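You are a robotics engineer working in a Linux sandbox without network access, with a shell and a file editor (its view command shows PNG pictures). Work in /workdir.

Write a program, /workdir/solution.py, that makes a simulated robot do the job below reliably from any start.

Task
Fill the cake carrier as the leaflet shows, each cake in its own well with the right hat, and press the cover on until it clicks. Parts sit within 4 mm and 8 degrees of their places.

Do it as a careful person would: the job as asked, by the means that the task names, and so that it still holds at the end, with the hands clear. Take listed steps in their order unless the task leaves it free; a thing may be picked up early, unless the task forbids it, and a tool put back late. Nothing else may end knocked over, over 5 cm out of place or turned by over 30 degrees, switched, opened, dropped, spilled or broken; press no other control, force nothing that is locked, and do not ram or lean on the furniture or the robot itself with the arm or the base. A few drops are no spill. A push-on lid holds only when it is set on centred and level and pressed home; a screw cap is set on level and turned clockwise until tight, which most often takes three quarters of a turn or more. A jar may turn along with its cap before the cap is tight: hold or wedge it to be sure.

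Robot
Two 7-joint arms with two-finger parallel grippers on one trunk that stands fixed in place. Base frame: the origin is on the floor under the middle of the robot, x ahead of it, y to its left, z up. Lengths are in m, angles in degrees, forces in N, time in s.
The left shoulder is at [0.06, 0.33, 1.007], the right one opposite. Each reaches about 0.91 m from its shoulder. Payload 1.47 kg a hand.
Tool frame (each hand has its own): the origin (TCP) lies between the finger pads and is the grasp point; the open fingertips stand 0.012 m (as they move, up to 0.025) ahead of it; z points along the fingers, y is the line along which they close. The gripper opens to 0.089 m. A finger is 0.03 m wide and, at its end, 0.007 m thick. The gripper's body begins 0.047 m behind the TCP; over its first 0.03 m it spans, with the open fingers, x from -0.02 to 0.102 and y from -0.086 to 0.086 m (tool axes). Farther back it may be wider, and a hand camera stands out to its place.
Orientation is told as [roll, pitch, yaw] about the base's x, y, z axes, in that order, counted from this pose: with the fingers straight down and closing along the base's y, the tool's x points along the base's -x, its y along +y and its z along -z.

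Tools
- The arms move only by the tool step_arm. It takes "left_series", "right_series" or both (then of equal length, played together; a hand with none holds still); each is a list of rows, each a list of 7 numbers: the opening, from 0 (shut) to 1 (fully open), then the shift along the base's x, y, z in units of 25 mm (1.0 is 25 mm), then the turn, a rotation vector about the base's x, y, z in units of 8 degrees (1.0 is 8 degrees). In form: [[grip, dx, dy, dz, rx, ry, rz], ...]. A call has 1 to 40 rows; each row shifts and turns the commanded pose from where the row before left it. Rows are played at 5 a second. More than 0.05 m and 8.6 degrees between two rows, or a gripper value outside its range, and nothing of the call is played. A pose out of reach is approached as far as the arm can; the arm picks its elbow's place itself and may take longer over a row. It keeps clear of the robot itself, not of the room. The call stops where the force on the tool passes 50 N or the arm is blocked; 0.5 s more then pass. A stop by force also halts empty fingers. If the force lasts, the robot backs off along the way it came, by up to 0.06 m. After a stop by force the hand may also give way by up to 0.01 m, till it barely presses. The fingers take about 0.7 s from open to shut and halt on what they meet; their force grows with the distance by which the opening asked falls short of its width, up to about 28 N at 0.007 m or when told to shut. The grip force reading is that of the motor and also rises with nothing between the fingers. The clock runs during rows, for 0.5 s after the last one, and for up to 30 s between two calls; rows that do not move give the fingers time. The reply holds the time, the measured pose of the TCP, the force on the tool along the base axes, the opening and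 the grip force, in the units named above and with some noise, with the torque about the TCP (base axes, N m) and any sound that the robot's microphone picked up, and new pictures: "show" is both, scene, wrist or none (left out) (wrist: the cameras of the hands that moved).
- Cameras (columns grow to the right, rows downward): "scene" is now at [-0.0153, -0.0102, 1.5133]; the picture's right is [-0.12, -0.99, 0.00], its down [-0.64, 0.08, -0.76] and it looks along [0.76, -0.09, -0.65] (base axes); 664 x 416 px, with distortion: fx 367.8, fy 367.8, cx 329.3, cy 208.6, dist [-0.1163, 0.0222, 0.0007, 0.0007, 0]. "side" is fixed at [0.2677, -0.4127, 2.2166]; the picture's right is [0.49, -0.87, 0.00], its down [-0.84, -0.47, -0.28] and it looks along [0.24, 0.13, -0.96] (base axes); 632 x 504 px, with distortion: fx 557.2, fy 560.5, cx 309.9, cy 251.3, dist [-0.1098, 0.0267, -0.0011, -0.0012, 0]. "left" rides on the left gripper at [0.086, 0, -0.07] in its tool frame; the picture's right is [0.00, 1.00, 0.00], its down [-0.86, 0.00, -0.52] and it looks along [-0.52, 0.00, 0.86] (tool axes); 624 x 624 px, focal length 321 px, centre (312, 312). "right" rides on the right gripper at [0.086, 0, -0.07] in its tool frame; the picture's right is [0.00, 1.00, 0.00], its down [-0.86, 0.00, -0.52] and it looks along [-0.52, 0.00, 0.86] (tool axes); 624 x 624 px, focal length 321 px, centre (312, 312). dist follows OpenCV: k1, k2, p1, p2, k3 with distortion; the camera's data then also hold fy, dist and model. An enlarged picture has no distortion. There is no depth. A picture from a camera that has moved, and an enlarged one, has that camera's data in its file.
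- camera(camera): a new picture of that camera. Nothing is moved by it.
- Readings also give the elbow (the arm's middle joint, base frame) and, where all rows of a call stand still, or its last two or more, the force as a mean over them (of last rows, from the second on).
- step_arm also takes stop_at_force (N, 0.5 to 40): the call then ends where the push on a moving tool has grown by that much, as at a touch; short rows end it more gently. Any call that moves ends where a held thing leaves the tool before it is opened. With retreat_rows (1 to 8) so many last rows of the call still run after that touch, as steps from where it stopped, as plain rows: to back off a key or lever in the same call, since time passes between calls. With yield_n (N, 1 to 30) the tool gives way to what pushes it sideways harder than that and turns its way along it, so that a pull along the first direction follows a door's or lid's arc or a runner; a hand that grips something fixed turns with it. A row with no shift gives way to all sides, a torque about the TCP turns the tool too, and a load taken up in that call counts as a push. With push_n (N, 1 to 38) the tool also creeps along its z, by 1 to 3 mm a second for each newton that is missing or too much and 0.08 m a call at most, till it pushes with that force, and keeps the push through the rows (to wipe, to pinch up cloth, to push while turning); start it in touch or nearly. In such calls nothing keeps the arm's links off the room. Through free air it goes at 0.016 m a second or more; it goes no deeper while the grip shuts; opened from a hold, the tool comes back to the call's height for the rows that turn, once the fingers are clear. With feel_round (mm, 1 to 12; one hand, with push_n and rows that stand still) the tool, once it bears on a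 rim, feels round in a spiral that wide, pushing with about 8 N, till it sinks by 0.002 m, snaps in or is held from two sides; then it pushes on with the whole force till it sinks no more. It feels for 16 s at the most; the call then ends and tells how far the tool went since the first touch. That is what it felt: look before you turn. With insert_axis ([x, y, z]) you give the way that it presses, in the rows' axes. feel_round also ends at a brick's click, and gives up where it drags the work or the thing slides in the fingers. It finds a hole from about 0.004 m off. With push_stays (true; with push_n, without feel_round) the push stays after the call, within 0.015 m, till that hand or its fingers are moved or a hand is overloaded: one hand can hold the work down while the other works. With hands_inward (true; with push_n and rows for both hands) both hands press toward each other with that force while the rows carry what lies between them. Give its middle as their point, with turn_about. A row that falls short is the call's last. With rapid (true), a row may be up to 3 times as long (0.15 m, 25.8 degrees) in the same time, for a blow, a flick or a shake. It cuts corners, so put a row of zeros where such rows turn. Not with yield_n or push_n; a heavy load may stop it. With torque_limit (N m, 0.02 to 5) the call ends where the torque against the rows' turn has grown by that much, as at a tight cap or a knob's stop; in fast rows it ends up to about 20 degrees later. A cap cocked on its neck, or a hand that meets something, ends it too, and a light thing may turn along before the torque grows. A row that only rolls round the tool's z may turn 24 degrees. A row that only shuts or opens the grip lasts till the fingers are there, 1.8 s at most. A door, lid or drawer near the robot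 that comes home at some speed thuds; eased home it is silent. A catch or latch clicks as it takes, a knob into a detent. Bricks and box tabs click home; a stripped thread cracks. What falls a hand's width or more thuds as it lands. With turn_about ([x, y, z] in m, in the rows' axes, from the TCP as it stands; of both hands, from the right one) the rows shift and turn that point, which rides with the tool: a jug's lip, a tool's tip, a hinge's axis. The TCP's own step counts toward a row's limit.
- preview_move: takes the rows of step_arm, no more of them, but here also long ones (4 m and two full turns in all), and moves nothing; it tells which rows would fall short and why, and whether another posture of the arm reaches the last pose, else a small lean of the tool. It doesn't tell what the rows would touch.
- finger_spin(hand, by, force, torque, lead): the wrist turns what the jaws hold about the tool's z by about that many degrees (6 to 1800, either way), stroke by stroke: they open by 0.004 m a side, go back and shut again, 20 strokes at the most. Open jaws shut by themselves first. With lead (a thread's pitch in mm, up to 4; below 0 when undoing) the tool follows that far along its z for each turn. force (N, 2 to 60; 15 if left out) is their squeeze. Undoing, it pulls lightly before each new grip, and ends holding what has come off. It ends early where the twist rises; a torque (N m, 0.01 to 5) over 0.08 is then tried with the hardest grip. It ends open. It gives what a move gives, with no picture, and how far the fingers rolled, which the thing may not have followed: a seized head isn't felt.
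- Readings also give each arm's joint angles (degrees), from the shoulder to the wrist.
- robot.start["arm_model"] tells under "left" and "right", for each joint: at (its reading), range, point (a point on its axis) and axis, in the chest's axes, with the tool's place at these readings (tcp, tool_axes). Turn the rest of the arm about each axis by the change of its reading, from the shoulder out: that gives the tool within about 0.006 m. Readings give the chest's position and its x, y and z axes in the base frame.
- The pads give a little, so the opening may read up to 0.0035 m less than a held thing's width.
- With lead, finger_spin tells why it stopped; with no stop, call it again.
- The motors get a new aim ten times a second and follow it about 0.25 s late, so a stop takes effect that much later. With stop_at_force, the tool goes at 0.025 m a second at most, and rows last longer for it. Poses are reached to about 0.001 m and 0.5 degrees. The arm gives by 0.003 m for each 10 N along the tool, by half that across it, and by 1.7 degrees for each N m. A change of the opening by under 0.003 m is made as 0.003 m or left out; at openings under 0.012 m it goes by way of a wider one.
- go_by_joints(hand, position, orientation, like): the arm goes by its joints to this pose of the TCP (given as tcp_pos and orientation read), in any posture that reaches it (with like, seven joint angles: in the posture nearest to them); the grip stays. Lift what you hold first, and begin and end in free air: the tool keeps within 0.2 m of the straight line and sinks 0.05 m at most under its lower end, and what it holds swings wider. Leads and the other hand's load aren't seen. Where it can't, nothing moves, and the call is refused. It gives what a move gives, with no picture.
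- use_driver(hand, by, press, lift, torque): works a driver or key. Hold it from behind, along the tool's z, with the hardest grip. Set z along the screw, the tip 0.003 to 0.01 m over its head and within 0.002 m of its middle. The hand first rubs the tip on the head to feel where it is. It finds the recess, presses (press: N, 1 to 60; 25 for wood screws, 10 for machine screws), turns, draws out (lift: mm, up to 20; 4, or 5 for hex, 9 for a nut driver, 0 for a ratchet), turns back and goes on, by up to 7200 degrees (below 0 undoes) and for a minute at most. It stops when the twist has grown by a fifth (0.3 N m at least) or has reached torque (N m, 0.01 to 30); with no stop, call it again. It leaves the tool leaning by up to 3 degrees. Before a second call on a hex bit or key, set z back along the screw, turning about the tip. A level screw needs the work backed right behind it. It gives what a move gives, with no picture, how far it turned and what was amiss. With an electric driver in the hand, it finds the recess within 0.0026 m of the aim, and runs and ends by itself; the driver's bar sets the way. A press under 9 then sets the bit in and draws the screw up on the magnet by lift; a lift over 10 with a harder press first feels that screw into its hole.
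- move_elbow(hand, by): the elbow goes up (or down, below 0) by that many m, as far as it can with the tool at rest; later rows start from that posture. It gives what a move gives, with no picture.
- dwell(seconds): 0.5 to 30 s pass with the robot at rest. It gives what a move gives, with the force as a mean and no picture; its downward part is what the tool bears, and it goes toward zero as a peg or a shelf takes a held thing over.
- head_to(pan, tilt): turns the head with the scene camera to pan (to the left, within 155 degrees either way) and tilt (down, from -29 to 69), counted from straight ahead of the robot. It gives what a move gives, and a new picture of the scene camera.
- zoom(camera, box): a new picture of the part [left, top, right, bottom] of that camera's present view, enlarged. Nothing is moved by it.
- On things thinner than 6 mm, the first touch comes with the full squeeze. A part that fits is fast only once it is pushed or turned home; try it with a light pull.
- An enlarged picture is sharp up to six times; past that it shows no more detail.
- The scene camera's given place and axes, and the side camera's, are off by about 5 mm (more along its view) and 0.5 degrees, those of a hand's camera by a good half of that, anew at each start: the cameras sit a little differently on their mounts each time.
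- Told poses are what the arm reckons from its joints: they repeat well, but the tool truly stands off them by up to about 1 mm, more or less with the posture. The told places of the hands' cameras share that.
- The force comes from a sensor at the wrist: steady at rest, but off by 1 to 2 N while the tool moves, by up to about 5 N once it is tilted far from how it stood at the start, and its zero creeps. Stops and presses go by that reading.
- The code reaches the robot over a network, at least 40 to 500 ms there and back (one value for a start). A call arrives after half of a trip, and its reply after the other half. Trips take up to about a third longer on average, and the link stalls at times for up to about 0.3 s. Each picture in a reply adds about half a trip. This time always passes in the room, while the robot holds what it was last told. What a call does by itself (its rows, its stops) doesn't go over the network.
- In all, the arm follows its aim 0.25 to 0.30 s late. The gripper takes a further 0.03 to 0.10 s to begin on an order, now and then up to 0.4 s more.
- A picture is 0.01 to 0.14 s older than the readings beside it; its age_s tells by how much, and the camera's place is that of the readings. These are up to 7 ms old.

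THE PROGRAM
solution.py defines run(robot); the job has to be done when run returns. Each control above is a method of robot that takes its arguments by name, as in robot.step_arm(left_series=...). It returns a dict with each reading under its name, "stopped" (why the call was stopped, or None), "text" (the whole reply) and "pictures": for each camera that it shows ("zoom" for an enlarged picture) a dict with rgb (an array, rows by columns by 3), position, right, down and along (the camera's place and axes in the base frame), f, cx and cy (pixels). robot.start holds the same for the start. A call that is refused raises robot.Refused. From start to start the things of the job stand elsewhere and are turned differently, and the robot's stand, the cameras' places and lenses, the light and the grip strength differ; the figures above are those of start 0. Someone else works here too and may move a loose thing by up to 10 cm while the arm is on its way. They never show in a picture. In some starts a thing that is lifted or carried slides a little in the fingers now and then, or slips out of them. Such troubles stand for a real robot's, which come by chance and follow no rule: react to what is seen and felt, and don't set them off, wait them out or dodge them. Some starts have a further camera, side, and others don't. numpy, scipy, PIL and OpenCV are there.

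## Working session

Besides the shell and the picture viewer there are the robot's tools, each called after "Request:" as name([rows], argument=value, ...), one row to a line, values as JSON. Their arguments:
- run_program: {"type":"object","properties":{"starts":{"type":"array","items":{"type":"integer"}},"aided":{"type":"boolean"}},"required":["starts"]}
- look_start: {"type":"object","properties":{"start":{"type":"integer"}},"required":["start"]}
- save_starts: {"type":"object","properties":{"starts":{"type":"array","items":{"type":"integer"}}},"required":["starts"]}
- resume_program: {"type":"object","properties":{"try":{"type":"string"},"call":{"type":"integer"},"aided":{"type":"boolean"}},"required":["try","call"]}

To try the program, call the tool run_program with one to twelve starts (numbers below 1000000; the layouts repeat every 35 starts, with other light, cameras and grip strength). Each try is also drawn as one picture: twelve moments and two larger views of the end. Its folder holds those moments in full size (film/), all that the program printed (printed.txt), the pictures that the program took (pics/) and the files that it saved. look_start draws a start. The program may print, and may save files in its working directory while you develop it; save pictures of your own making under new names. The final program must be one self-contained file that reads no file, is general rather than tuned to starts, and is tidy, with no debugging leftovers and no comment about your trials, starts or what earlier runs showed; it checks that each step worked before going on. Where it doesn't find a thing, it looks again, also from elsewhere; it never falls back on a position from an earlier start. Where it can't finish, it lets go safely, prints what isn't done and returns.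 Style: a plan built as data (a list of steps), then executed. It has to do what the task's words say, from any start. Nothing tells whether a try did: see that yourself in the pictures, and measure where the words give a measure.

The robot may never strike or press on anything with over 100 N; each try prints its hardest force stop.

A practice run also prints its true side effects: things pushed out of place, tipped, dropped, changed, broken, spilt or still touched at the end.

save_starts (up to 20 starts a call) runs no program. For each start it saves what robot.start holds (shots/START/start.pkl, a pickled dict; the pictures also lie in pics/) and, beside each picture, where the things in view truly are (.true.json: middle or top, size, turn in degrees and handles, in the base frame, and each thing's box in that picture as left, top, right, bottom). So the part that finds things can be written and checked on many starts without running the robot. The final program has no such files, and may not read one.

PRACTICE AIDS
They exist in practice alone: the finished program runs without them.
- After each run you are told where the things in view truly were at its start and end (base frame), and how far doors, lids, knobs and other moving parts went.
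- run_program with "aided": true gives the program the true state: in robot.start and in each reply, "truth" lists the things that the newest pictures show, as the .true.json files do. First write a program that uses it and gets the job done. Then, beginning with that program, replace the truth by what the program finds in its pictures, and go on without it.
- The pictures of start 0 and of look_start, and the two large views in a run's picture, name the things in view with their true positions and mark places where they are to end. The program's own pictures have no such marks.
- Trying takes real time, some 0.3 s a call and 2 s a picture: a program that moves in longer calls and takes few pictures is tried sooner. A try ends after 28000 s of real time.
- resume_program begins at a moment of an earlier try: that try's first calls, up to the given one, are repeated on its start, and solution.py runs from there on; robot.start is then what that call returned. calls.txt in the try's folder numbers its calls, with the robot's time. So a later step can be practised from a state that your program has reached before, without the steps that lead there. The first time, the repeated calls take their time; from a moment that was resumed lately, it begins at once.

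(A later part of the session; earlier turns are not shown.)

```bash
cd /workdir && cat src/f_job.py
```

```text
# ---------------------------------------------------------------- the job

# Where the cameras survey the table from: the hand, the place along the table and the lean. The first two are homes.
STATIONS = (("right", -0.42, 12), ("left", 0.38, 0), ("left", 0.1, 15), ("right", -0.17, -5))
# The least share of its edges by which a thing counts as found, and by which a known one counts as still there.
SEEN = {"base": 0.35, "insert": 0.35, "cover": 0.41, "block": 0.3, "sheet": 0.2, "leaflet": 0.3, "cake": 0.5,
        "hat": 0.5}
SEEN_AGAIN = 0.35
# The share from which a part needs no closer look.
SURE = {"insert": 0.65, "cover": 0.55, "cake": 0.7, "hat": 0.7}
# The force that counts as a touch, and how far above its seat a part that has gone in may meet that.
TOUCH = {"insert": 6, "cover": 6, "block": 6, "cake": 3, "hat": 2.5}
ENTERED = {"insert": 0.004, "cover": 0.007, "cake": 0.009, "hat": 0.004}
# To draw a wedged hat out: the forces on the block and on the hat, and the opening that grips it.
HOLD_DOWN, PULL, PULL_SQUEEZE = 33, 15, 0.012
# For each kind on its seat: the height that the fingers stay above, how far it may sink, and the hovering height.
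SEATING = {"insert": (0.022, 0, 0.08), "cake": (0.023, 0, 0.08), "hat": (0.0505, 0.008, 0.08),
           "cover": (0, 0, COVER_RISE)}
# The opening at which the camera sees enough between the fingers.
PEEP = 0.038
IN_HAND_SLACK = (0.004, 0.0005, 0.004, 1.5, 8, 1.5)
# Ways in which a thing may have swung or slid in the fingers.
SWAYS = [np.eye(4), shift(z=0.006), shift(x=-0.006)]
SWAYS += [turn(axis, way * degrees) for degrees in range(6, 31, 6) for axis in (X, Y) for way in (1, -1)]
SEATED_SLACK = (0.004, 0.004, 0.001, 1, 1, 1)
FREE_SLACK = (0.006, 0.006, 0.012, 12, 12, 12)
# So many tries in a row may bring the job no further before it is given up.
TRIES = 6


@dataclass(eq=False)
class Step:
    """A part to be set on its seat, which is given in the frame of an earlier step's part."""
    kind: str
    colour: str = ""
    host: "Step" = None
    seat: np.ndarray = None
    thing: Thing = None

    def __str__(self):
        return f"{self.colour} {self.kind}".strip()

    @property
    def place(self):
        deck, sink, rise = SEATING[self.kind]
        return Place(self.host.thing.pose @ self.seat, TABLE_Z + deck, sink, self.host.thing, rise)


def make_plan(base, recipe, left, right):
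    """The leaflet's steps; far wells come first, so that no hand reaches over what is already in place."""
    wells = apply(base.pose, WELLS)
    first = Step("base", thing=base)
    insert = Step("insert", host=first, seat=shift(z=FLOOR))
    cakes = [Step("cake", flavour, insert, shift(*well)) for well, (flavour, _) in zip(WELLS, recipe)]
    hats = [Step("hat", colour, cake, shift(z=CAKE_TOP)) for cake, (_, colour) in zip(cakes, recipe)]
    return [first, insert, *(cakes[i] for i in np.argsort(-norm(wells - left))),
            *(hats[i] for i in np.argsort(-norm(wells - right))), Step("cover", host=first, seat=shift(z=FLOOR))]


@dataclass
class Load:
    """What a hand holds, and where it came from."""
    hand: Hand
    thing: Thing
    grip: Grip
    origin: Place


class Job:
    def __init__(self, robot):
        self.robot = robot
        self.hands = {}
        for name in ("left", "right"):
            self.hands[name] = Hand(robot, name, self.hands)
        self.room = Room(list(self.hands.values()))
        self.plan, self.views, self.earlier, self.load = [], [], [], None
        self.base = self.block_home = None
        self.chance = np.random.default_rng(0)

    # ---- moving about

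    def partner_boxes(self, hand):
        other = self.room.partner(hand)
        return other.boxes(other.joints, other.opening, BERTH)

    def swing(self, hand, posture, opening):
        """Bring an arm to a posture through free air; the fingers close before it and open after it."""
        if hand.pose[2, 3] < TABLE_Z + 0.07:
            hand.lift(shift(z=Place.rise) @ hand.aim)
        hand.grip(min(hand.opening, opening))
        balls, thing = hand_balls(hand.opening), None
        if self.load and self.load.hand is hand:
            thing, grip = self.load.thing, self.load.grip
            balls = np.vstack([hand_balls(grip.width), carried(inverse(grip.pose), thing.balls())])
        solids = Solids(self.room.boxes(hand, 0.055, self.partner_boxes(hand)) + self.room.others(thing))
        for via in hand.route(hand.joints, posture, balls, solids):
            hand.go(via)
        hand.grip(opening)

    def park(self, hand):
        if not hand.parked:
            self.swing(hand, hand.home, FULL_WIDTH)

    def travel(self, hand, posture, opening=FULL_WIDTH):
        self.park(self.room.partner(hand))
        self.swing(hand, posture, opening)

    # ---- looking

    def inspect(self, point, radius, distance, leans=(0, 15, 30, -25, 40), earlier=()):
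        hand, posture = self.room.viewpoint(point, distance, leans, earlier)
        if posture is None:
            return None
        self.travel(hand, posture)
        return hand.zoom(point, radius)

    def sees(self, thing, *views, slack=None):
        """Measure a known thing anew, with what may lie before it masked out; tells whether it is there."""
        views = [view.copy() for view in views]
        for view, other in itertools.product(views, self.room.things):
            opaque = not other.shape.turns or (self.load and other is self.load.thing and other.kind != "cover")
            nearer = norm(other.middle - view.eye) < norm(thing.middle - view.eye) - 0.005
            if other is not thing and opaque and (nearer or other.middle[2] > thing.middle[2] - 0.003):
                view.hide(other.hull())
        before = thing.pose
        seen = thing.measure(views, slack) > SEEN_AGAIN
        thing.pose = thing.pose if seen else before
        return seen

    def close_up(self, hand, thing):
        return hand.zoom(thing.middle, thing.radius + 0.015)

    def find_table(self):
        picture = self.robot.start["pictures"]["scene"]
        for pan, down in ((0, 45), (-15, 50), (15, 40), (0, 55)):
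            table, score = find_table(View(picture, wood_gains(picture)))
            if score > 0.4:
                return table
            picture = self.robot.head_to(pan=pan, tilt=down)["pictures"]["scene"]
        raise Trouble("the table is not to be seen")

    def overview(self):
        """Pictures of the whole table, from a little elsewhere each time."""
        room, pictures = self.room, []
        room.table = self.find_table() if room.table is None else room.table
        self.earlier = (self.loose() + self.earlier)[:40]
        room.things, room.kept_free, room.found = [], [], set()
        for k, (name, y, lean) in enumerate(STATIONS):
            hand, at = self.hands[name], np.array([0.15, y, 0.47])
            if self.views and k > 1:
                at += self.chance.uniform((-0.06, -0.12, -0.03), (0.06, 0.08, 0.03))
            at = np.maximum(apply(room.table, [at])[0], (0.42, -9, 0))
            poses = [camera_pose(at, heading(room.table[:, 0]) + aside, lean) for aside in (0, 12, -12)]
            options = [hand.posture(pose, hand_balls(FULL_WIDTH), Solids(room.boxes(hand))) for pose in poses]
            posture = min(options, key=lambda option: option[1])[0]
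            if posture is not None:
                self.travel(hand, posture)
                hand.home = posture if k < 2 else hand.home
                pictures.append((hand, hand.picture()))
        if not self.views:
            for name, hand in self.hands.items():
                hand.calibrate([self.robot.start["pictures"][name]] + [one for h, one in pictures if h is hand])
        self.views = [hand.view(picture) for hand, picture in pictures]

    def guesses(self, part, count):
        """Where things like a part may be: as all pictures show it, as it was before, as single pictures show it."""
        area = apply(self.room.table, [[0.3, 0, 0]])[0], (0.4, 0.66)
        yield from find(self.views, part, *area, count)
        for guess in (part.at(one.pose) for one in self.earlier if one.is_a(part)):
            self.sees(guess, *self.views)
            yield guess
        if part.kind in SEATING:
            singles = [one for view in self.views for one in find([view], part, *area, count + 2)]
            yield from sorted(singles, key=lambda one: -one.share)

    def look_closer(self, guess):
        """What near pictures show at a guess. It takes two unless the thing plainly lies on the table."""
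        big, views = bool(guess.shape.turns), []
        area = guess.middle, (0.1, 0.1) if big else (0.045, 0.045)

        def look():
            view = self.inspect(guess.middle, *((0.25, 0.36) if big else (0.085, 0.25)), earlier=views)
            if view:
                for known in filter(guess.is_a, self.room.things):
                    view.hide(known.hull())
                views.append(view)
            return view

        if not look():
            return []
        found = find(views, guess, *area, 2)
        found = [thing for thing in found if thing.share > SURE[thing.kind] and not self.over_base(thing)]
        perched = list(filter(self.room.perched, found))
        if perched or not found:
            look()
            found = [thing for thing in found if thing not in perched] + (self.fallen(guess, views, area) or perched)
        return [self.check_wedged(thing, views) for thing in found]

    def fallen(self, part, views, area):
        """The thing like a part that the pictures show best, however it lies, as a list of one or none."""
        odd = [(score, part.at(pose)) for score, pose in part.candidates(views, *area, 2, part.odd_rests())[:24]]
        seen = [(score, thing) for score, thing in odd
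                if self.sees(thing, *views, slack=FREE_SLACK) and not self.room.afloat(thing)]
        return [thing for _, thing in sorted(seen, key=lambda one: -one[1].share - one[0] / 5)[:1]]

    def check_wedged(self, thing, views):
        """A hat that sticks in the block beside the holes is wedged."""
        block = self.room.holder(thing)
        if block:
            self.sees(block, *views)
            thing.wedged = norm((apply(block.pose, BLOCK_HOLES) - thing.pose[:3, 3])[:, :2]).min() > 0.0016
        return thing

    def over_base(self, thing):
        return self.base is not None and thing.is_over(self.base)

    def search(self, kind, colour="", count=1):
        """Add so many loose things of a kind to the room; hats and parts that look doubtful get a closer look."""
        part, found, tried = Thing(kind, colour), [], []
        known = [thing for thing in self.room.things if thing.is_a(part)]

        def apart(thing, others, distance):
            return all(norm(thing.middle - other.middle) > distance for other in others)

        for guess in self.guesses(part, count + len(known)):
            if not apart(guess, known + found + tried, 0.03):
                continue
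            tried.append(guess)
            doubtful = kind in SURE and (guess.share < SURE[kind] or tilt(guess.pose) > 12 or self.over_base(guess))
            for thing in self.look_closer(guess) if doubtful or kind == "hat" else [guess]:
                if len(found) < count and thing.share > SEEN[kind] and apart(thing, known + found, 0.02):
                    self.room.things.append(thing)
                    self.room.found.add(kind)
                    found.append(thing)
            if len(found) == count or len(tried) == count + 6:
                break
        return found

    def require(self, kind, colour="", count=1):
        found = self.search(kind, colour, count)
        if len(found) < count:
            raise Trouble(f"no {Thing(kind, colour)} is to be seen")
        return found[0]

    def read_recipe(self, leaflet):
        plan_at = (leaflet.pose @ LEAFLET_PLAN)[:3, 3]
        for distance in (0.35, 0.28, 0.42):
            view = self.inspect(plan_at, 0.1, distance, (40, 25))
            recipe = read_leaflet(view, leaflet) if view else None
            if recipe:
                return recipe
        raise Trouble("the leaflet cannot be read")

    def survey(self):
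        """Find everything, make the plan if there is none yet, and see which of its steps are done."""
        self.overview()
        leaflet = self.require("leaflet")
        for block in [self.require("block")] if self.block_home else self.search("block"):
            align(block, next((one for one in self.earlier if one.kind == "block"), block).pose)
        self.search("sheet")
        cover = self.require("cover")
        if self.over_base(cover):
            self.room.things += [step.thing for step in self.plan if step.thing]
            self.set_aside(cover)
            return self.survey()
        self.base = self.require("base")
        for view in self.views:
            view.hide(apply(leaflet.pose @ LEAFLET_SHEET, grid((-0.21, 0.21), (0.015, 0.297), 0)))
        if not self.plan:
            shoulders = (hand.shoulder for hand in self.hands.values())
            self.plan = make_plan(self.base, self.read_recipe(leaflet), *shoulders)
        self.plan[0].thing = align(self.base, self.plan[0].thing.pose)
        for step in self.done():
            step.thing.pose = step.place.pose
            self.room.things.append(step.thing)
        self.views.append(self.review())
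        wanted = [(step.kind, step.colour) for step in self.undone()[:-1]]
        for part in dict.fromkeys(wanted):
            self.require(*part, wanted.count(part))

    def review(self):
        """Look into the carrier from above: a step counts as done if its part is on its seat. Gives the picture."""
        view = self.inspect(self.base.middle, 0.17, 0.28)
        if not view or not self.sees(self.base, view):
            raise Trouble("the base is not where it was")
        for step in self.plan[1:-1]:
            thing, least = step.thing or Thing(step.kind, step.colour), 0 if step.thing else SURE[step.kind]
            self.room.things = [other for other in self.room.things if other is not thing]
            step.thing = None
            if step.host.thing and self.seated(thing, step, view) and thing.share > least:
                step.thing = thing
                self.room.things.append(thing)
        return view

    def seated(self, thing, step, view):
        thing.pose = seat = step.place.pose
        fine = self.sees(thing, view, slack=SEATED_SLACK if thing.kind == "cake" else None)
        off = thing.pose[:3, 3] - seat[:3, 3]
        fine = fine and norm(off[:2]) < 0.004 and abs(off[2]) < 0.005 and tilt(thing.pose) < 8
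        if fine:
            thing.pose = planar(*thing.pose[:2, 3], heading(thing.pose[:, 0]), seat[2, 3])
        return fine

    # ---- handling

    def pick(self, thing, goal):
        """Take a thing up; gives where to put it: at the goal, or at a spot from which it can be taken there."""
        for _ in range(5):
            _, rough, place = self.room.transfer(thing, goal)
            if not rough:
                self.make_room(thing, goal)
                continue
            self.room.tried.append(rough)
            self.travel(rough.hand, rough.posture, rough.grip.approach)
            take = self.draw_out if rough.helper else self.seize
            if take(thing, rough):
                rough.hand.lift(shift(z=self.load.origin.rise) @ rough.hand.aim)
                return place
        raise Trouble(f"there is no way to take the {thing}")

    def seize(self, thing, rough):
        """From above a thing, measure it, go down and grip it; tells whether the chosen way was still free."""
        hand, grip = rough.hand, rough.grip
        if hand.opening < PEEP and self.room.gap(carried(hand.pose, hand_balls(PEEP)), thing) > 0.003:
            hand.grip(PEEP)
        if not self.sees(thing, self.close_up(hand, thing)):
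            raise Trouble(f"the {thing} is not where it was")
        hand.grip(grip.approach)
        site = self.room.site(thing)
        origin = Place(thing.pose, sink=0.002, rise=site.rise)
        fine = self.room.reach(hand, thing, grip, site, False, rough.pose, self.partner_boxes(hand))
        if fine.cost == np.inf or norm(fine.pose[:3, 3] - rough.pose[:3, 3]) > 0.012:
            return False
        above = shift(z=origin.rise) @ fine.pose
        hand.line(above)
        if hand.lower(fine.pose, max(TOUCH[thing.kind], 3)) > 0.003:
            hand.lift(above)
            return False
        hand.grip(grip.squeeze)
        self.load = Load(hand, thing, grip, origin)
        if thing.kind == "block":
            self.block_home = self.block_home or origin
        if not self.holding() or abs(hand.read("width") - grip.width) > 0.004:
            self.release(above)
            raise Trouble(f"the grip on the {thing} missed")
        return True

    def hold_down(self, block, press):
        """Bear on the block with shut fingers."""
        hand = press.hand
        self.block_home = self.block_home or Place(block.pose, sink=0.002)
        self.swing(hand, press.posture, 0)
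        hand.line(shift(z=Place.rise) @ press.pose, rest=2)
        if abs(hand.lower(shift(z=-0.01) @ press.pose, 4) - 0.01) > 0.005:
            raise Trouble(f"the {block} is not where it was")
        hand.bear_down(HOLD_DOWN)

    def draw_out(self, hat, rough):
        """Ease a wedged hat out of the block with a gentle, steady pull, gripping it anew as it comes."""
        hand = rough.hand
        self.hold_down(self.room.holder(hat), rough.helper)
        for _ in range(12):
            if not self.seize(hat, rough):
                return False
            hand.grip(PULL_SQUEEZE)
            start, idle = hand.pose, hand.read("contact_force")[2]
            rough = replace(rough, pose=start)
            for _ in range(10):
                rough.helper.hand.bear_down(HOLD_DOWN)
                hand.bear(idle - PULL)
                if not self.holding():
                    break
                if hand.pose[2, 3] > start[2, 3] + 0.018:
                    return True
            hand.line(hand.pose, 0.004)
            self.release(shift(z=Place.rise) @ start)
        raise Trouble(f"the {hat} does not come out of the block")

    def carry(self, thing, goal):
        """Take a thing up with a grip that can set it down at the goal, by way of other spots if need be."""
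        self.clear(thing, goal)
        for _ in range(3):
            place = self.pick(thing, goal)
            if place is goal:
                return
            self.release(self.set_down(place))
        raise Trouble(f"no grip takes the {thing} to its place")

    def bring(self, thing, goal):
        self.carry(thing, goal)
        self.release(self.set_down(goal))

    def set_aside(self, thing):
        self.room.kept_free.append((shift(*self.base.middle), (0, 0, 0), 0.18))
        self.release(self.set_down(self.pick(thing, None)))
        self.room.kept_free = []

    def shut_in(self, thing):
        """Whether the cakes and hats that are in place keep the hands from a loose part."""
        parts = [step.thing for step in self.done() if step.colour]
        room = self.room.without(self.movable(thing))
        return bool(parts and not room.transfer(thing, None)[1] and room.without(parts).transfer(thing, None)[1])

    def dig_out(self, stray):
        """Set aside a part that has fallen into or behind the carrier, after those that leave the fingers no room."""
        while self.shut_in(stray):
            done = sorted(self.done(), key=lambda step: norm(step.thing.middle - stray.middle - 0.2 * Z))
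            topmost = (step for step in done if step.colour and not any(other.host is step for other in done))
            step = next((step for step in topmost if self.room.transfer(step.thing, None)[1]), None)
            if not step:
                break
            neighbour, step.thing = step.thing, None
            self.set_aside(neighbour)
        self.set_aside(stray)

    def make_room(self, thing, goal):
        """Move what keeps the hands from a thing or its goal; that may be the block in which it is wedged."""
        other, spot = self.room.clearing(thing, goal, self.movable(thing))
        if not spot:
            raise Trouble(f"there is no way to take the {thing}")
        self.bring(other, spot)

    def holding(self):
        hand, grip = self.load.hand, self.load.grip

        def felt():
            return hand.read("width") > max(grip.squeeze + 0.0004, 0.0015) and hand.read("finger_force") > 1

        for _ in range(2):
            if not felt():
                hand.line(hand.aim, rest=3)
        return felt()

    def check_hold(self):
        if not self.holding():
            raise Trouble(f"the {self.load.thing} slipped out of the fingers")

    def release(self, above):
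        hand, grip = self.load.hand, self.load.grip
        self.load = None
        hand.grip(grip.release)
        hand.lift(above)

    def measure_hold(self):
        """See how the held thing really lies in the fingers."""
        load = self.load
        thing = load.thing
        thing.pose = load.hand.pose @ inverse(load.grip.pose)
        view = self.close_up(load.hand, thing)
        self.check_hold()
        across = load.grip.pose[:3, 1]
        squashed = frame(np.eye(3) - thing.shape.squash * np.outer(across, across))
        pinch, fits = shift(z=tip_ahead(load.grip.width) - 0.005), []
        for sway in SWAYS:
            for first_reach in (0.003, 0.008):
                pose = view.tool @ pinch @ sway @ inverse(load.grip.pose @ pinch) @ squashed
                for reach in (first_reach, 0.003):
                    pose, share = fit([view], thing.shape.edges, pose, IN_HAND_SLACK, np.geomspace(reach, 0.001, 4),
                                      view.tool[:3, :3])
                fits.append((share + 0.05 * (sway is SWAYS[0]), pose))
            share, pose = max(fits, key=lambda one: one[0])
            if share > 0.65:
                break
        if share > SEEN_AGAIN:
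            thing.pose, thing.share = pose @ inverse(squashed), share
            load.grip = replace(load.grip, pose=inverse(thing.pose) @ view.tool)
        return share > SEEN_AGAIN

    def set_down(self, place):
        """Lower the held thing onto a place, or onto the seat of a step; gives the pose to withdraw to."""
        load, step = self.load, place if isinstance(place, Step) else None
        hand, thing = load.hand, load.thing
        place = step.place if step else place
        rough = None
        for _ in range(5):
            self.check_hold()
            if not rough:
                rough = self.room.reach(hand, thing, load.grip, place, True)
                if rough.cost == np.inf:
                    break
                self.travel(hand, rough.posture, hand.opening)
            if not self.measure_hold() and step:
                raise Trouble(f"the {thing} is not to be seen in the fingers")
            if step:
                self.check_host(hand, place.host)
                place = step.place
            fine = self.room.reach(hand, thing, load.grip, place, True, rough.pose)
            if fine.cost == np.inf:
                rough = None
                continue
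            above = shift(z=place.rise) @ fine.pose
            hand.line(above)
            self.check_hold()
            short = hand.lower(fine.pose, TOUCH[thing.kind])
            self.check_hold()
            if short < (ENTERED[thing.kind] if step else 0.009):
                thing.pose = load.origin.pose
                self.room.move(thing, place.pose)
                return above
            hand.lift(above)
        raise Trouble(f"the {thing} does not go into its place")

    def check_host(self, hand, host):
        """Measure what the held thing is to be set on; the other hand looks where the insert hides the base."""
        if self.load.thing.kind == "insert":
            twin = host.at(host.pose)
            there = self.sees(twin, self.close_up(self.room.partner(hand), twin))
            there = there and norm(twin.middle - host.middle) < 0.008 and angle(twin.pose, host.pose) < 3
        else:
            there = self.sees(host, self.close_up(hand, host), slack=LEVEL_SLACK)
        if not there:
            raise Trouble(f"the {host} is not where it was")

    def press(self):
        """Press the held cover down until it clicks."""
        hand = self.load.hand
        for force in (30, 36, 40):
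            hand.line(shift(z=-0.045) @ hand.aim, 0.002, stop_at_force=force)
            if "snap" in hand.reply["text"]:
                return True
        return False

    def clear(self, thing, place):
        """Set aside the parts that lie where a thing is to go, or that it would shut in."""
        coming = thing.at(place.pose)
        for other in self.loose():
            if other is not thing and other.kind in SEATING and self.room.hampers(coming, other):
                self.room.kept_free = coming.boxes()
                self.set_aside(other)

    def loose(self):
        placed = [step.thing for step in self.plan]
        return [thing for thing in self.room.things if thing not in placed]

    def movable(self, thing):
        return [other for other in self.loose() if other is not thing and other.kind in GRIPS]

    def do(self, step):
        choice = [thing for thing in self.loose() if thing.is_a(step)]
        thing = min(choice, key=lambda one: self.room.transfer(one, step.place)[0]) if choice[1:] else choice[0]
        self.carry(thing, step.place)
        hand, above = self.load.hand, self.set_down(step)
        if step.kind == "cover" and self.press():
            step.thing = thing
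        self.release(above)
        if step.kind != "cover" and self.seated(thing, step, self.close_up(hand, thing)):
            step.thing = thing
        if not step.thing:
            raise Trouble(f"the {thing} does not sit right")
        self.room.tried = []

    def put_block_back(self):
        for block in (thing for thing in self.room.things if thing.kind == "block" and self.block_home):
            off = inverse(self.block_home.pose) @ block.pose
            if norm(off[:3, 3]) > 0.02 or angle(off, np.eye(4)) > 10:
                self.bring(block, self.block_home)

    def check_cover(self):
        """Glance at the loose cover: it is tall enough to be in the arms' way if it has been moved."""
        for cover in (thing for thing in self.loose() if thing.kind == "cover"):
            hand = min(self.hands.values(), key=lambda one: norm(one.tool_pose(one.home)[:3, 3] - cover.middle))
            self.park(hand)
            if not self.sees(cover, self.close_up(hand, cover)):
                raise Trouble("the cover is not where it was")

    def done(self):
        return [step for step in self.plan[1:] if step.thing]

    def undone(self):
        return [step for step in self.plan if not step.thing]

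    def work(self):
        self.survey()
        for thing in self.loose():
            if thing.colour and (self.over_base(thing) or self.shut_in(thing)):
                self.dig_out(thing)
        for step in self.undone():
            if step.kind == "cover":
                self.put_block_back()
                self.review()
                if self.undone() != [step]:
                    raise Trouble(f"the {self.undone()[0]} has left its place")
            self.do(step)
            self.check_cover()

    def let_go(self):
        """Put down what is held, where it came from or wherever there is room, and bring both arms home."""
        if self.load and self.holding():
            load = self.load
            places = [load.origin] + self.room.spots(load.thing, load.origin.pose[:3, 3])[:300]
            places = (place for place in places
                      if self.room.reach(load.hand, load.thing, load.grip, place, True).cost < np.inf)
            for place in itertools.islice(places, 3):
                try:
                    self.release(self.set_down(place))
                    break
                except Trouble as trouble:
                    print(trouble)
        if self.load:
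            hand = self.load.hand
            above = shift(z=max(TABLE_Z + 0.12 - hand.pose[2, 3], 0)) @ hand.pose
            if self.holding():
                hand.line(shift(z=-0.25) @ hand.pose, 0.002, stop_at_force=3)
            self.earlier.insert(0, self.load.thing.at(planar(*hand.pose[:2, 3], 0)))
            self.release(above)
        for hand in sorted(self.hands.values(), key=lambda hand: hand.parked):
            self.park(hand)


def align(thing, like):
    """The thing, which looks the same from both ends, told by the pose that is nearer to an earlier one."""
    poses = thing.pose @ symmetries(2)
    thing.pose = poses[angle(poses, like).argmin()]
    return thing


def run(robot):
    job, fewest, tries = Job(robot), np.inf, 0
    while fewest and tries < TRIES:
        for task in (job.work, job.let_go):
            try:
                task()
            except (Trouble, robot.Refused) as trouble:
                print(trouble)
        tries += 1
        if job.plan and len(job.undone()) < fewest:
            fewest, tries = len(job.undone()), 0
    if fewest:
        print("Not in place:", ", ".join(map(str, job.undone())) or "everything")
    else:
        print("The carrier is filled and its cover has clicked home.")
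```

```bash
cd /workdir && cat src/c_things.py
```

```text
# ---------------------------------------------------------------- the things: shapes and looks

FLAVOURS = ("chocolate", "red velvet", "lemon")
HAT_COLOURS = ("pink", "green", "blue")
FLOOR = 0.004
WELLS = grid((-0.076, 0, 0.076), (-0.04, 0.04), 0)
CAKE_TOP = 0.046
BLOCK_TOP = 0.024
BLOCK_HOLES = grid(np.linspace(-0.12, 0.12, 6), 0, BLOCK_TOP)
HAT_LYING = shift(0, 0, 0.0142) @ turn(Y, 103.3)
HAT_BAND = np.vstack([ring(0.0125, z, 48) for z in (0, 0.009)])
LEAFLET_SHEET = shift(0, 0, 0.0057) @ turn(Y, 30) @ frame(np.array([-Y, Z, -X]).T)
LEAFLET_PLAN = LEAFLET_SHEET @ shift(0.1265, 0.064, 0)
PLAN_SCALE = 0.55
LEVEL_SLACK = (0.004, 0.004, 0.0001, 0.02, 0.02, 2)
# The printed colours, as logarithms of their red, green and blue against the paper's.
INKS = {"chocolate": (-1.01, -1.1, -1.14), "red velvet": (-0.54, -1.03, -1.06), "lemon": (-0.11, -0.36, -0.87),
        "pink": (-0.48, -0.87, -0.67), "green": (-1.04, -0.67, -0.97), "blue": (-1.05, -0.81, -0.51)}


def corners(a, b, zs):
    return grid((-a, a), (-b, b), zs)


def radial(lift=0.0):
    return unit(ring(1, lift))


def cone_radius(z):
    return 0.0123 - (z - 0.009) * 0.341


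def ball(centre, radius):
    return np.vstack([ring(radius * np.cos(a), radius * np.sin(a), 16) for a in np.linspace(-1.4, 1.4, 9)]) + centre


def box(a, b, bottom, top, x=0.0, y=0.0):
    return shift(x, y, (bottom + top) / 2), (a, b, (top - bottom) / 2), 0.0


def bead(z, radius):
    return shift(0, 0, z), (0, 0, 0), radius


@dataclass
class Shape:
    """What a kind of thing looks like, how it may rest on the table and what room it takes."""
    edges: list
    rests: list
    turns: int
    boxes: list
    slack: tuple = LEVEL_SLACK
    squash: float = 0.0
    foot: np.ndarray = None
    tipped_edges: list = None


def base_shape(colour):
    rim = np.vstack([outline(0.1165, 0.081, 0.02), outline(0.122, 0.086, 0.004)])
    probes = [("teal", 1.6, rim), ("teal", -1.6, outline(0.136, 0.1, 0.004)),
              ("wood", -1.6, outline(0.09, 0.055, 0.004))]
    hull = np.vstack([corners(0.1254, 0.0894, (0, 0.005)), corners(0.118, 0.0823, 0.022)])
    walls = [box(0.003, 0.084, 0, 0.022, x=x) for x in (-0.117, 0.117)]
    walls += [box(0.12, 0.003, 0, 0.022, y=y) for y in (-0.081, 0.081)]
    return Shape([Edge("teal", hull)], [(np.eye(4), probes)], 2, walls + [box(0.126, 0.09, 0, FLOOR)])


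def insert_shape(colour):
    plate = np.vstack([grid((-0.106, -0.038, 0.038, 0.106), np.linspace(-0.07, 0.07, 7), 0.016),
                       grid((-0.076, 0, 0.076), (-0.072, 0.072), 0.016)])
    holes = np.vstack([ring(0.014, 0.016, 6) + well for well in WELLS])
    probes = [("white", 1, plate), ("white", -0.7, holes), ("white", -0.3, outline(0.124, 0.088, 0.016))]
    edges = [Edge("white", ring(0.0244, z) + well, 1, radial() * way)
             for well in WELLS for z, way in ((0.017, 1), (0.014, -1))]
    return Shape(edges + [Edge("white", corners(0.1142, 0.0782, (0.014, 0.017)))], [(np.eye(4), probes)], 2,
                 [box(0.114, 0.078, 0, 0.017), box(0.03, 0.007, 0.017, 0.042)])


def cover_shape(colour):
    bars = [(0.1211, 0.1234), (-0.0873, 0.0873)], [(-0.1234, 0.1234), (0.0847, 0.0873)]
    edges = [Edge("pale teal", grid(*bar, (0, 0.006)) * (way, way, 1)) for bar in bars for way in (1, -1)]
    probes = [("pale teal", 0.7, outline(0.122, 0.086, 0.003)), ("teal", -0.7, outline(0.108, 0.072, 0.003)),
              ("teal", 0.6, grid(np.linspace(-0.045, 0.045, 7), 0, 0.136)),
              ("teal", -0.4, outline(0.065, 0.025, 0.136))]
    return Shape(edges + [Edge("teal", corners(0.0494, 0.0077, (0.1305, 0.141)))] * 2, [(np.eye(4), probes)], 2,
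                 [box(0.123, 0.087, 0, 0.112), box(0.05, 0.008, 0.112, 0.142)])


def cake_shape(colour):
    profile = [(0.021, 0), (0.0253, 0.026), (0.0259, 0.03), (0.0244, 0.034), (0.019, 0.037)]
    body = np.vstack([ring(r, z, 32) for r, z in profile])
    hole = Edge("cream", ring(0.0023, 0.0431), 1, Z, 0.625)
    edges = [Edge(colour, body, 0, np.outer(body[:, 2] == 0, -Z), -0.15), hole, hole]
    upright = [(colour, 1, ring(0.0228, 0.033, 16)), (colour, -0.5, ring(0.012, 0.042, 8)),
               ("cream", 0.4, ring(0.015, 0.042, 8)), (colour, -0.4, ring(0.038, 0.033, 16))]
    toppled = [(colour, 0.9, grid(0, (-0.017, 0, 0.017), (0.005, 0.016, 0.027))),
               ("cream", 0.3, grid(0, (-0.008, 0, 0.008), 0.043)),
               (colour, -0.6, np.vstack([grid(0, (-0.036, 0.036), (0, 0.03)), grid(0, 0, (-0.015, 0.046))]))]
    rests = [(shift(0, 0, FLOOR), upright), (shift(0, 0, 0.015) @ turn(Y, 33), upright),
             (shift(0, 0, 0.021) @ turn(Y, 81), toppled)]
    bun = shift(0, 0, 0.025), (0.0045, 0.0045, 0), 0.021
    return Shape(edges, rests, 0, [bun], (0.004, 0.004, 0.002, 6, 6, 6), 0.157, body, [Edge(colour, body), hole, hole])


def hat_shape(colour):
    flank = radial(0.341)
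    stripes = ((0.009, 1), (0.016, -1), (0.0182, 1), (0.026, -1), (0.0282, 1))
    cone = np.vstack([ring(cone_radius(z), z) for z in (0.009, 0.039)])
    edges = [Edge(colour, ring(cone_radius(z) + 0.00013, z), -side, flank) for z, side in stripes]
    edges += [Edge(colour, cone, 0, np.vstack([flank, flank]), -0.15), Edge("white", ball(Z * 0.0439, 0.0041)),
              Edge("gold", HAT_BAND, 0, -Z, 0.4)]
    body = np.vstack([grid(0, (-0.007, 0, 0.007), 0.014), grid(0, (-0.003, 0.003), 0.023), grid(0, 0, 0.033)])
    beside = np.vstack([grid(0, (-0.018, 0.018), (0.01, 0.02)), grid(0, (-0.012, 0.012), 0.035), grid(0, 0, -0.006)])
    lying = [(colour, 1.2, body), ("white", 0.3, grid(0, 0, 0.043)), (colour, -0.8, beside)]
    upright = [(colour, 1.2, ring(0.0095, 0.014, 8)), ("white", 0.3, grid(0, 0, 0.043)),
               (colour, -0.8, ring(0.024, 0.02, 8))]
    rests = [(HAT_LYING, lying), (shift(0, 0, 0.011) @ turn(Y, 62), lying), (shift(0, 0, 0.03), upright),
             (shift(0, 0, FLOOR + CAKE_TOP), upright)]
    beads = [bead(0.005, 0.0131), bead(0.021, 0.0085), bead(0.033, 0.005), bead(0.044, 0.0042), bead(-0.013, 0.003)]
    return Shape(edges, rests, 0, beads, (0.004, 0.004, 0.003, 15, 15, 15), foot=HAT_BAND)


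def block_shape(colour):
    probes = [("block", 0.5, grid(np.linspace(-0.134, 0.134, 12), (-0.018, 0, 0.018), BLOCK_TOP)),
              ("block", -0.3, outline(0.152, 0.038, BLOCK_TOP, 0.02)), ("speck", 1, BLOCK_HOLES)]
    edges = [Edge("block", corners(0.14, 0.025, (0, BLOCK_TOP)))]
    edges += [Edge("wood", ring(0.0022, 0, 12) + hole, 1) for hole in BLOCK_HOLES]
    return Shape(edges, [(np.eye(4), probes)], 1, [box(0.14, 0.025, 0, BLOCK_TOP)])


def sheet_shape(colour):
    probes = [("paper", 1, outline(0.122, 0.06, 0.004, 0.015)), ("paper", -1, outline(0.142, 0.08, 0.004, 0.015))]
    return Shape([Edge("paper", corners(0.129, 0.0665, 0.004))], [(np.eye(4), probes)], 2,
                 [box(0.135, 0.073, 0, 0.004)])


def leaflet_shape(colour):
    paper = apply(LEAFLET_SHEET, grid(np.linspace(-0.2, 0.2, 11), (0.005, 0.138), 0))
    around = np.vstack([grid(np.linspace(-0.2, 0.2, 11), -0.015, 0), grid((-0.225, 0.225), (0.02, 0.06, 0.1), 0)])
    probes = [("white", 0.6, paper), ("white", -0.6, apply(LEAFLET_SHEET, around)),
              ("teal", 0.6, apply(LEAFLET_PLAN, outline(0.066, 0.046, 0))),
              ("teal", -0.6, apply(LEAFLET_PLAN, outline(0.05, 0.03, 0)))]
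    edges = [Edge("white", apply(LEAFLET_SHEET, grid((-0.21, 0.21), (0, 0.297), 0))),
             Edge("teal", apply(LEAFLET_PLAN, corners(0.0695, 0.0495, 0)))]
    sheet = LEAFLET_SHEET @ shift(0, 0.1485, -0.004), (0.21, 0.15, 0.006), 0.0
    return Shape(edges, [(np.eye(4), probes)], 1, [sheet, box(0.08, 0.21, 0, 0.03, x=0.075)],
                 (0.006, 0.006, 0.002, 0.3, 1, 3))


SHAPES = {"base": base_shape, "insert": insert_shape, "cover": cover_shape, "cake": cake_shape, "hat": hat_shape,
          "block": block_shape, "sheet": sheet_shape, "leaflet": leaflet_shape}


class Thing:
    def __init__(self, kind, colour="", pose=None):
        self.kind, self.colour, self.pose = kind, colour, pose
        self.shape, self.share, self.wedged = SHAPES[kind](colour), 0.0, False

    def __str__(self):
        return f"{self.colour} {self.kind}".strip()

    @property
    def middle(self):
        return apply(self.pose, [Z * self.shape.boxes[0][0][2, 3]])[0]

    @property
    def radius(self):
        return norm(self.hull() - self.middle).max()

    def at(self, pose):
        return Thing(self.kind, self.colour, pose)

    def is_a(self, other):
        return (self.kind, self.colour) == (other.kind, other.colour)

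    def is_over(self, base):
        points = apply(inverse(base.pose) @ self.pose, self.balls()[:, :3])
        return (np.abs(points[:, :2]) < (0.12, 0.084)).all(1).any()

    def boxes(self):
        return [(self.pose @ pose, half, pad) for pose, half, pad in self.shape.boxes]

    def balls(self):
        """Balls (x, y, z, radius) in the thing's own frame that mark out its room."""
        parts = []
        for pose, half, pad in self.shape.boxes:
            points = apply(pose, grid(*(np.linspace(-h, h, int(np.ceil(2 * h / 0.03)) + 1) for h in half)))
            parts.append(np.c_[points, np.full(len(points), pad)])
        return np.vstack(parts)

    def hull(self):
        balls = self.balls()
        return apply(self.pose, (balls[:, None, :3] + (balls[:, None, 3:] + 0.001) * ball(0, 1)[::3]).reshape(-1, 3))

    def measure(self, views, slack=None):
        """Move the thing to where it fits the pictures best; gives the share of its edges that they show.

        A small thing that seems sunk into the table, or a hat just above it, is put on it along the line of sight.
        """
        shape = self.shape
        for reach in (0.008, 0.003):
            edges = shape.tipped_edges if shape.tipped_edges and tilt(self.pose) > 20 else shape.edges
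            self.pose, self.share = fit(views, edges, self.pose, slack or shape.slack, np.geomspace(reach, 0.001, 4))
        if not shape.turns:
            self.pose = squared(self.pose)
            above = apply(self.pose, shape.foot)[:, 2].min() - TABLE_Z
            sight = self.pose[:3, 3] - views[-1].eye
            if above < (0.003 if self.kind == "hat" else 0):
                self.pose = shift(*(-sight * above / sight[2])) @ self.pose
                self.share *= above > -0.012
        return self.share

    def odd_rests(self):
        """Ways in which the thing may lie on other things after a fall."""
        raised = [(shift(z=z) @ rest, probes) for rest, probes in self.shape.rests for z in (0, 0.018, 0.034, 0.05)]
        if not self.shape.turns:
            return [(rest @ turn(Y, tip), probes) for rest, probes in raised for tip in (0, -20, 30)]
        tips = [turn(axis, degrees) for axis in ring(1, 0, 8) for degrees in (7, 14, 21, 28)]
        return raised + [(shift(z=-apply(tip, self.balls()[:, :3])[:, 2].min()) @ tip, raised[0][1]) for tip in tips]

    def candidates(self, views, centre, half, count, rests=None):
        """The likeliest poses in a rectangle of the table, as (score, pose), best first."""
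        small = self.shape.turns == 0
        cell, apart = (0.003, 0.025) if small else (0.004, 0.08)
        found = []
        for rest, probes in rests or self.shape.rests:
            yaws = np.arange(0, 360 / max(self.shape.turns, 1), 15 if small else 3)
            yaws = [0] if small and tilt(rest) < 1 else yaws
            probes = [(colour, weight, apply(rest, points)) for colour, weight, points in probes]
            score, yaw, place = sweep(views, probes, centre, half, cell, yaws)
            for _ in range(count):
                best = np.unravel_index(score.argmax(), score.shape)
                found.append((score[best], planar(*place[best], yaw[best]) @ rest))
                score[norm(place - place[best]) < apart] = -9
        return sorted((one for one in found if one[0] > 0.4), key=lambda one: -one[0])


def find_table(view):
    """The table's frame: its origin in the middle of the near edge, its x away from the robot."""
    def rim(inset):
        return np.vstack([grid(inset, np.linspace(-0.58, 0.58, 30), 0),
                          grid(np.linspace(0.02, 0.45, 15), (inset - 0.6, 0.6 - inset), 0)])

    probes = [("wood", side, np.vstack([rim(side * 0.005), rim(side * 0.02)])) for side in (1, -1)]
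    score, yaw, place = sweep([view], probes, (0.4, -0.05), (0.25, 0.3), 0.004, np.arange(-15, 15.1, 0.5))
    best = np.unravel_index(score.argmax(), score.shape)
    return planar(*place[best], yaw[best]), score[best]


def find(views, part, centre, half, count):
    """Up to count things like a part in a rectangle of the table, the surest first."""
    rated = []
    for score, pose in part.candidates(views, centre, half, count + 1):
        thing = part.at(pose)
        rated.append((thing.measure(views) + score / 3, thing))
    found = []
    for _, thing in sorted(rated, key=lambda one: -one[0]):
        if all(norm(thing.middle - other.middle) > 0.02 for other in found):
            found.append(thing)
    return found[:count]


def read_leaflet(view, leaflet):
    """The flavour and the hat that the leaflet's view from above shows in each well, or None if it is unclear."""
    pose, share = fit([view], leaflet.shape.edges[1:], leaflet.pose, leaflet.shape.slack)

    def colours(points):
        return sample(view.rgb, view.project(apply(pose @ LEAFLET_PLAN, points * PLAN_SCALE))[None])[0] + 1

    def ink(well, radii, names):
        seen = np.log(colours(np.vstack([ring(r, 0) for r in radii]) + well).mean(0) / paper)
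        name = min(names, key=lambda name: norm(seen - INKS[name]))
        return name if norm(seen - INKS[name]) < 0.3 else None

    paper = np.median(colours(grid((-0.038, 0.038), (-0.06, -0.04, 0.04, 0.06), 0)), 0)
    recipe = [(ink(well, (0.0215, 0.023), FLAVOURS), ink(well, (0.006, 0.008, 0.01), HAT_COLOURS)) for well in WELLS]
    return recipe if share > 0.7 and all(map(all, recipe)) else None
```

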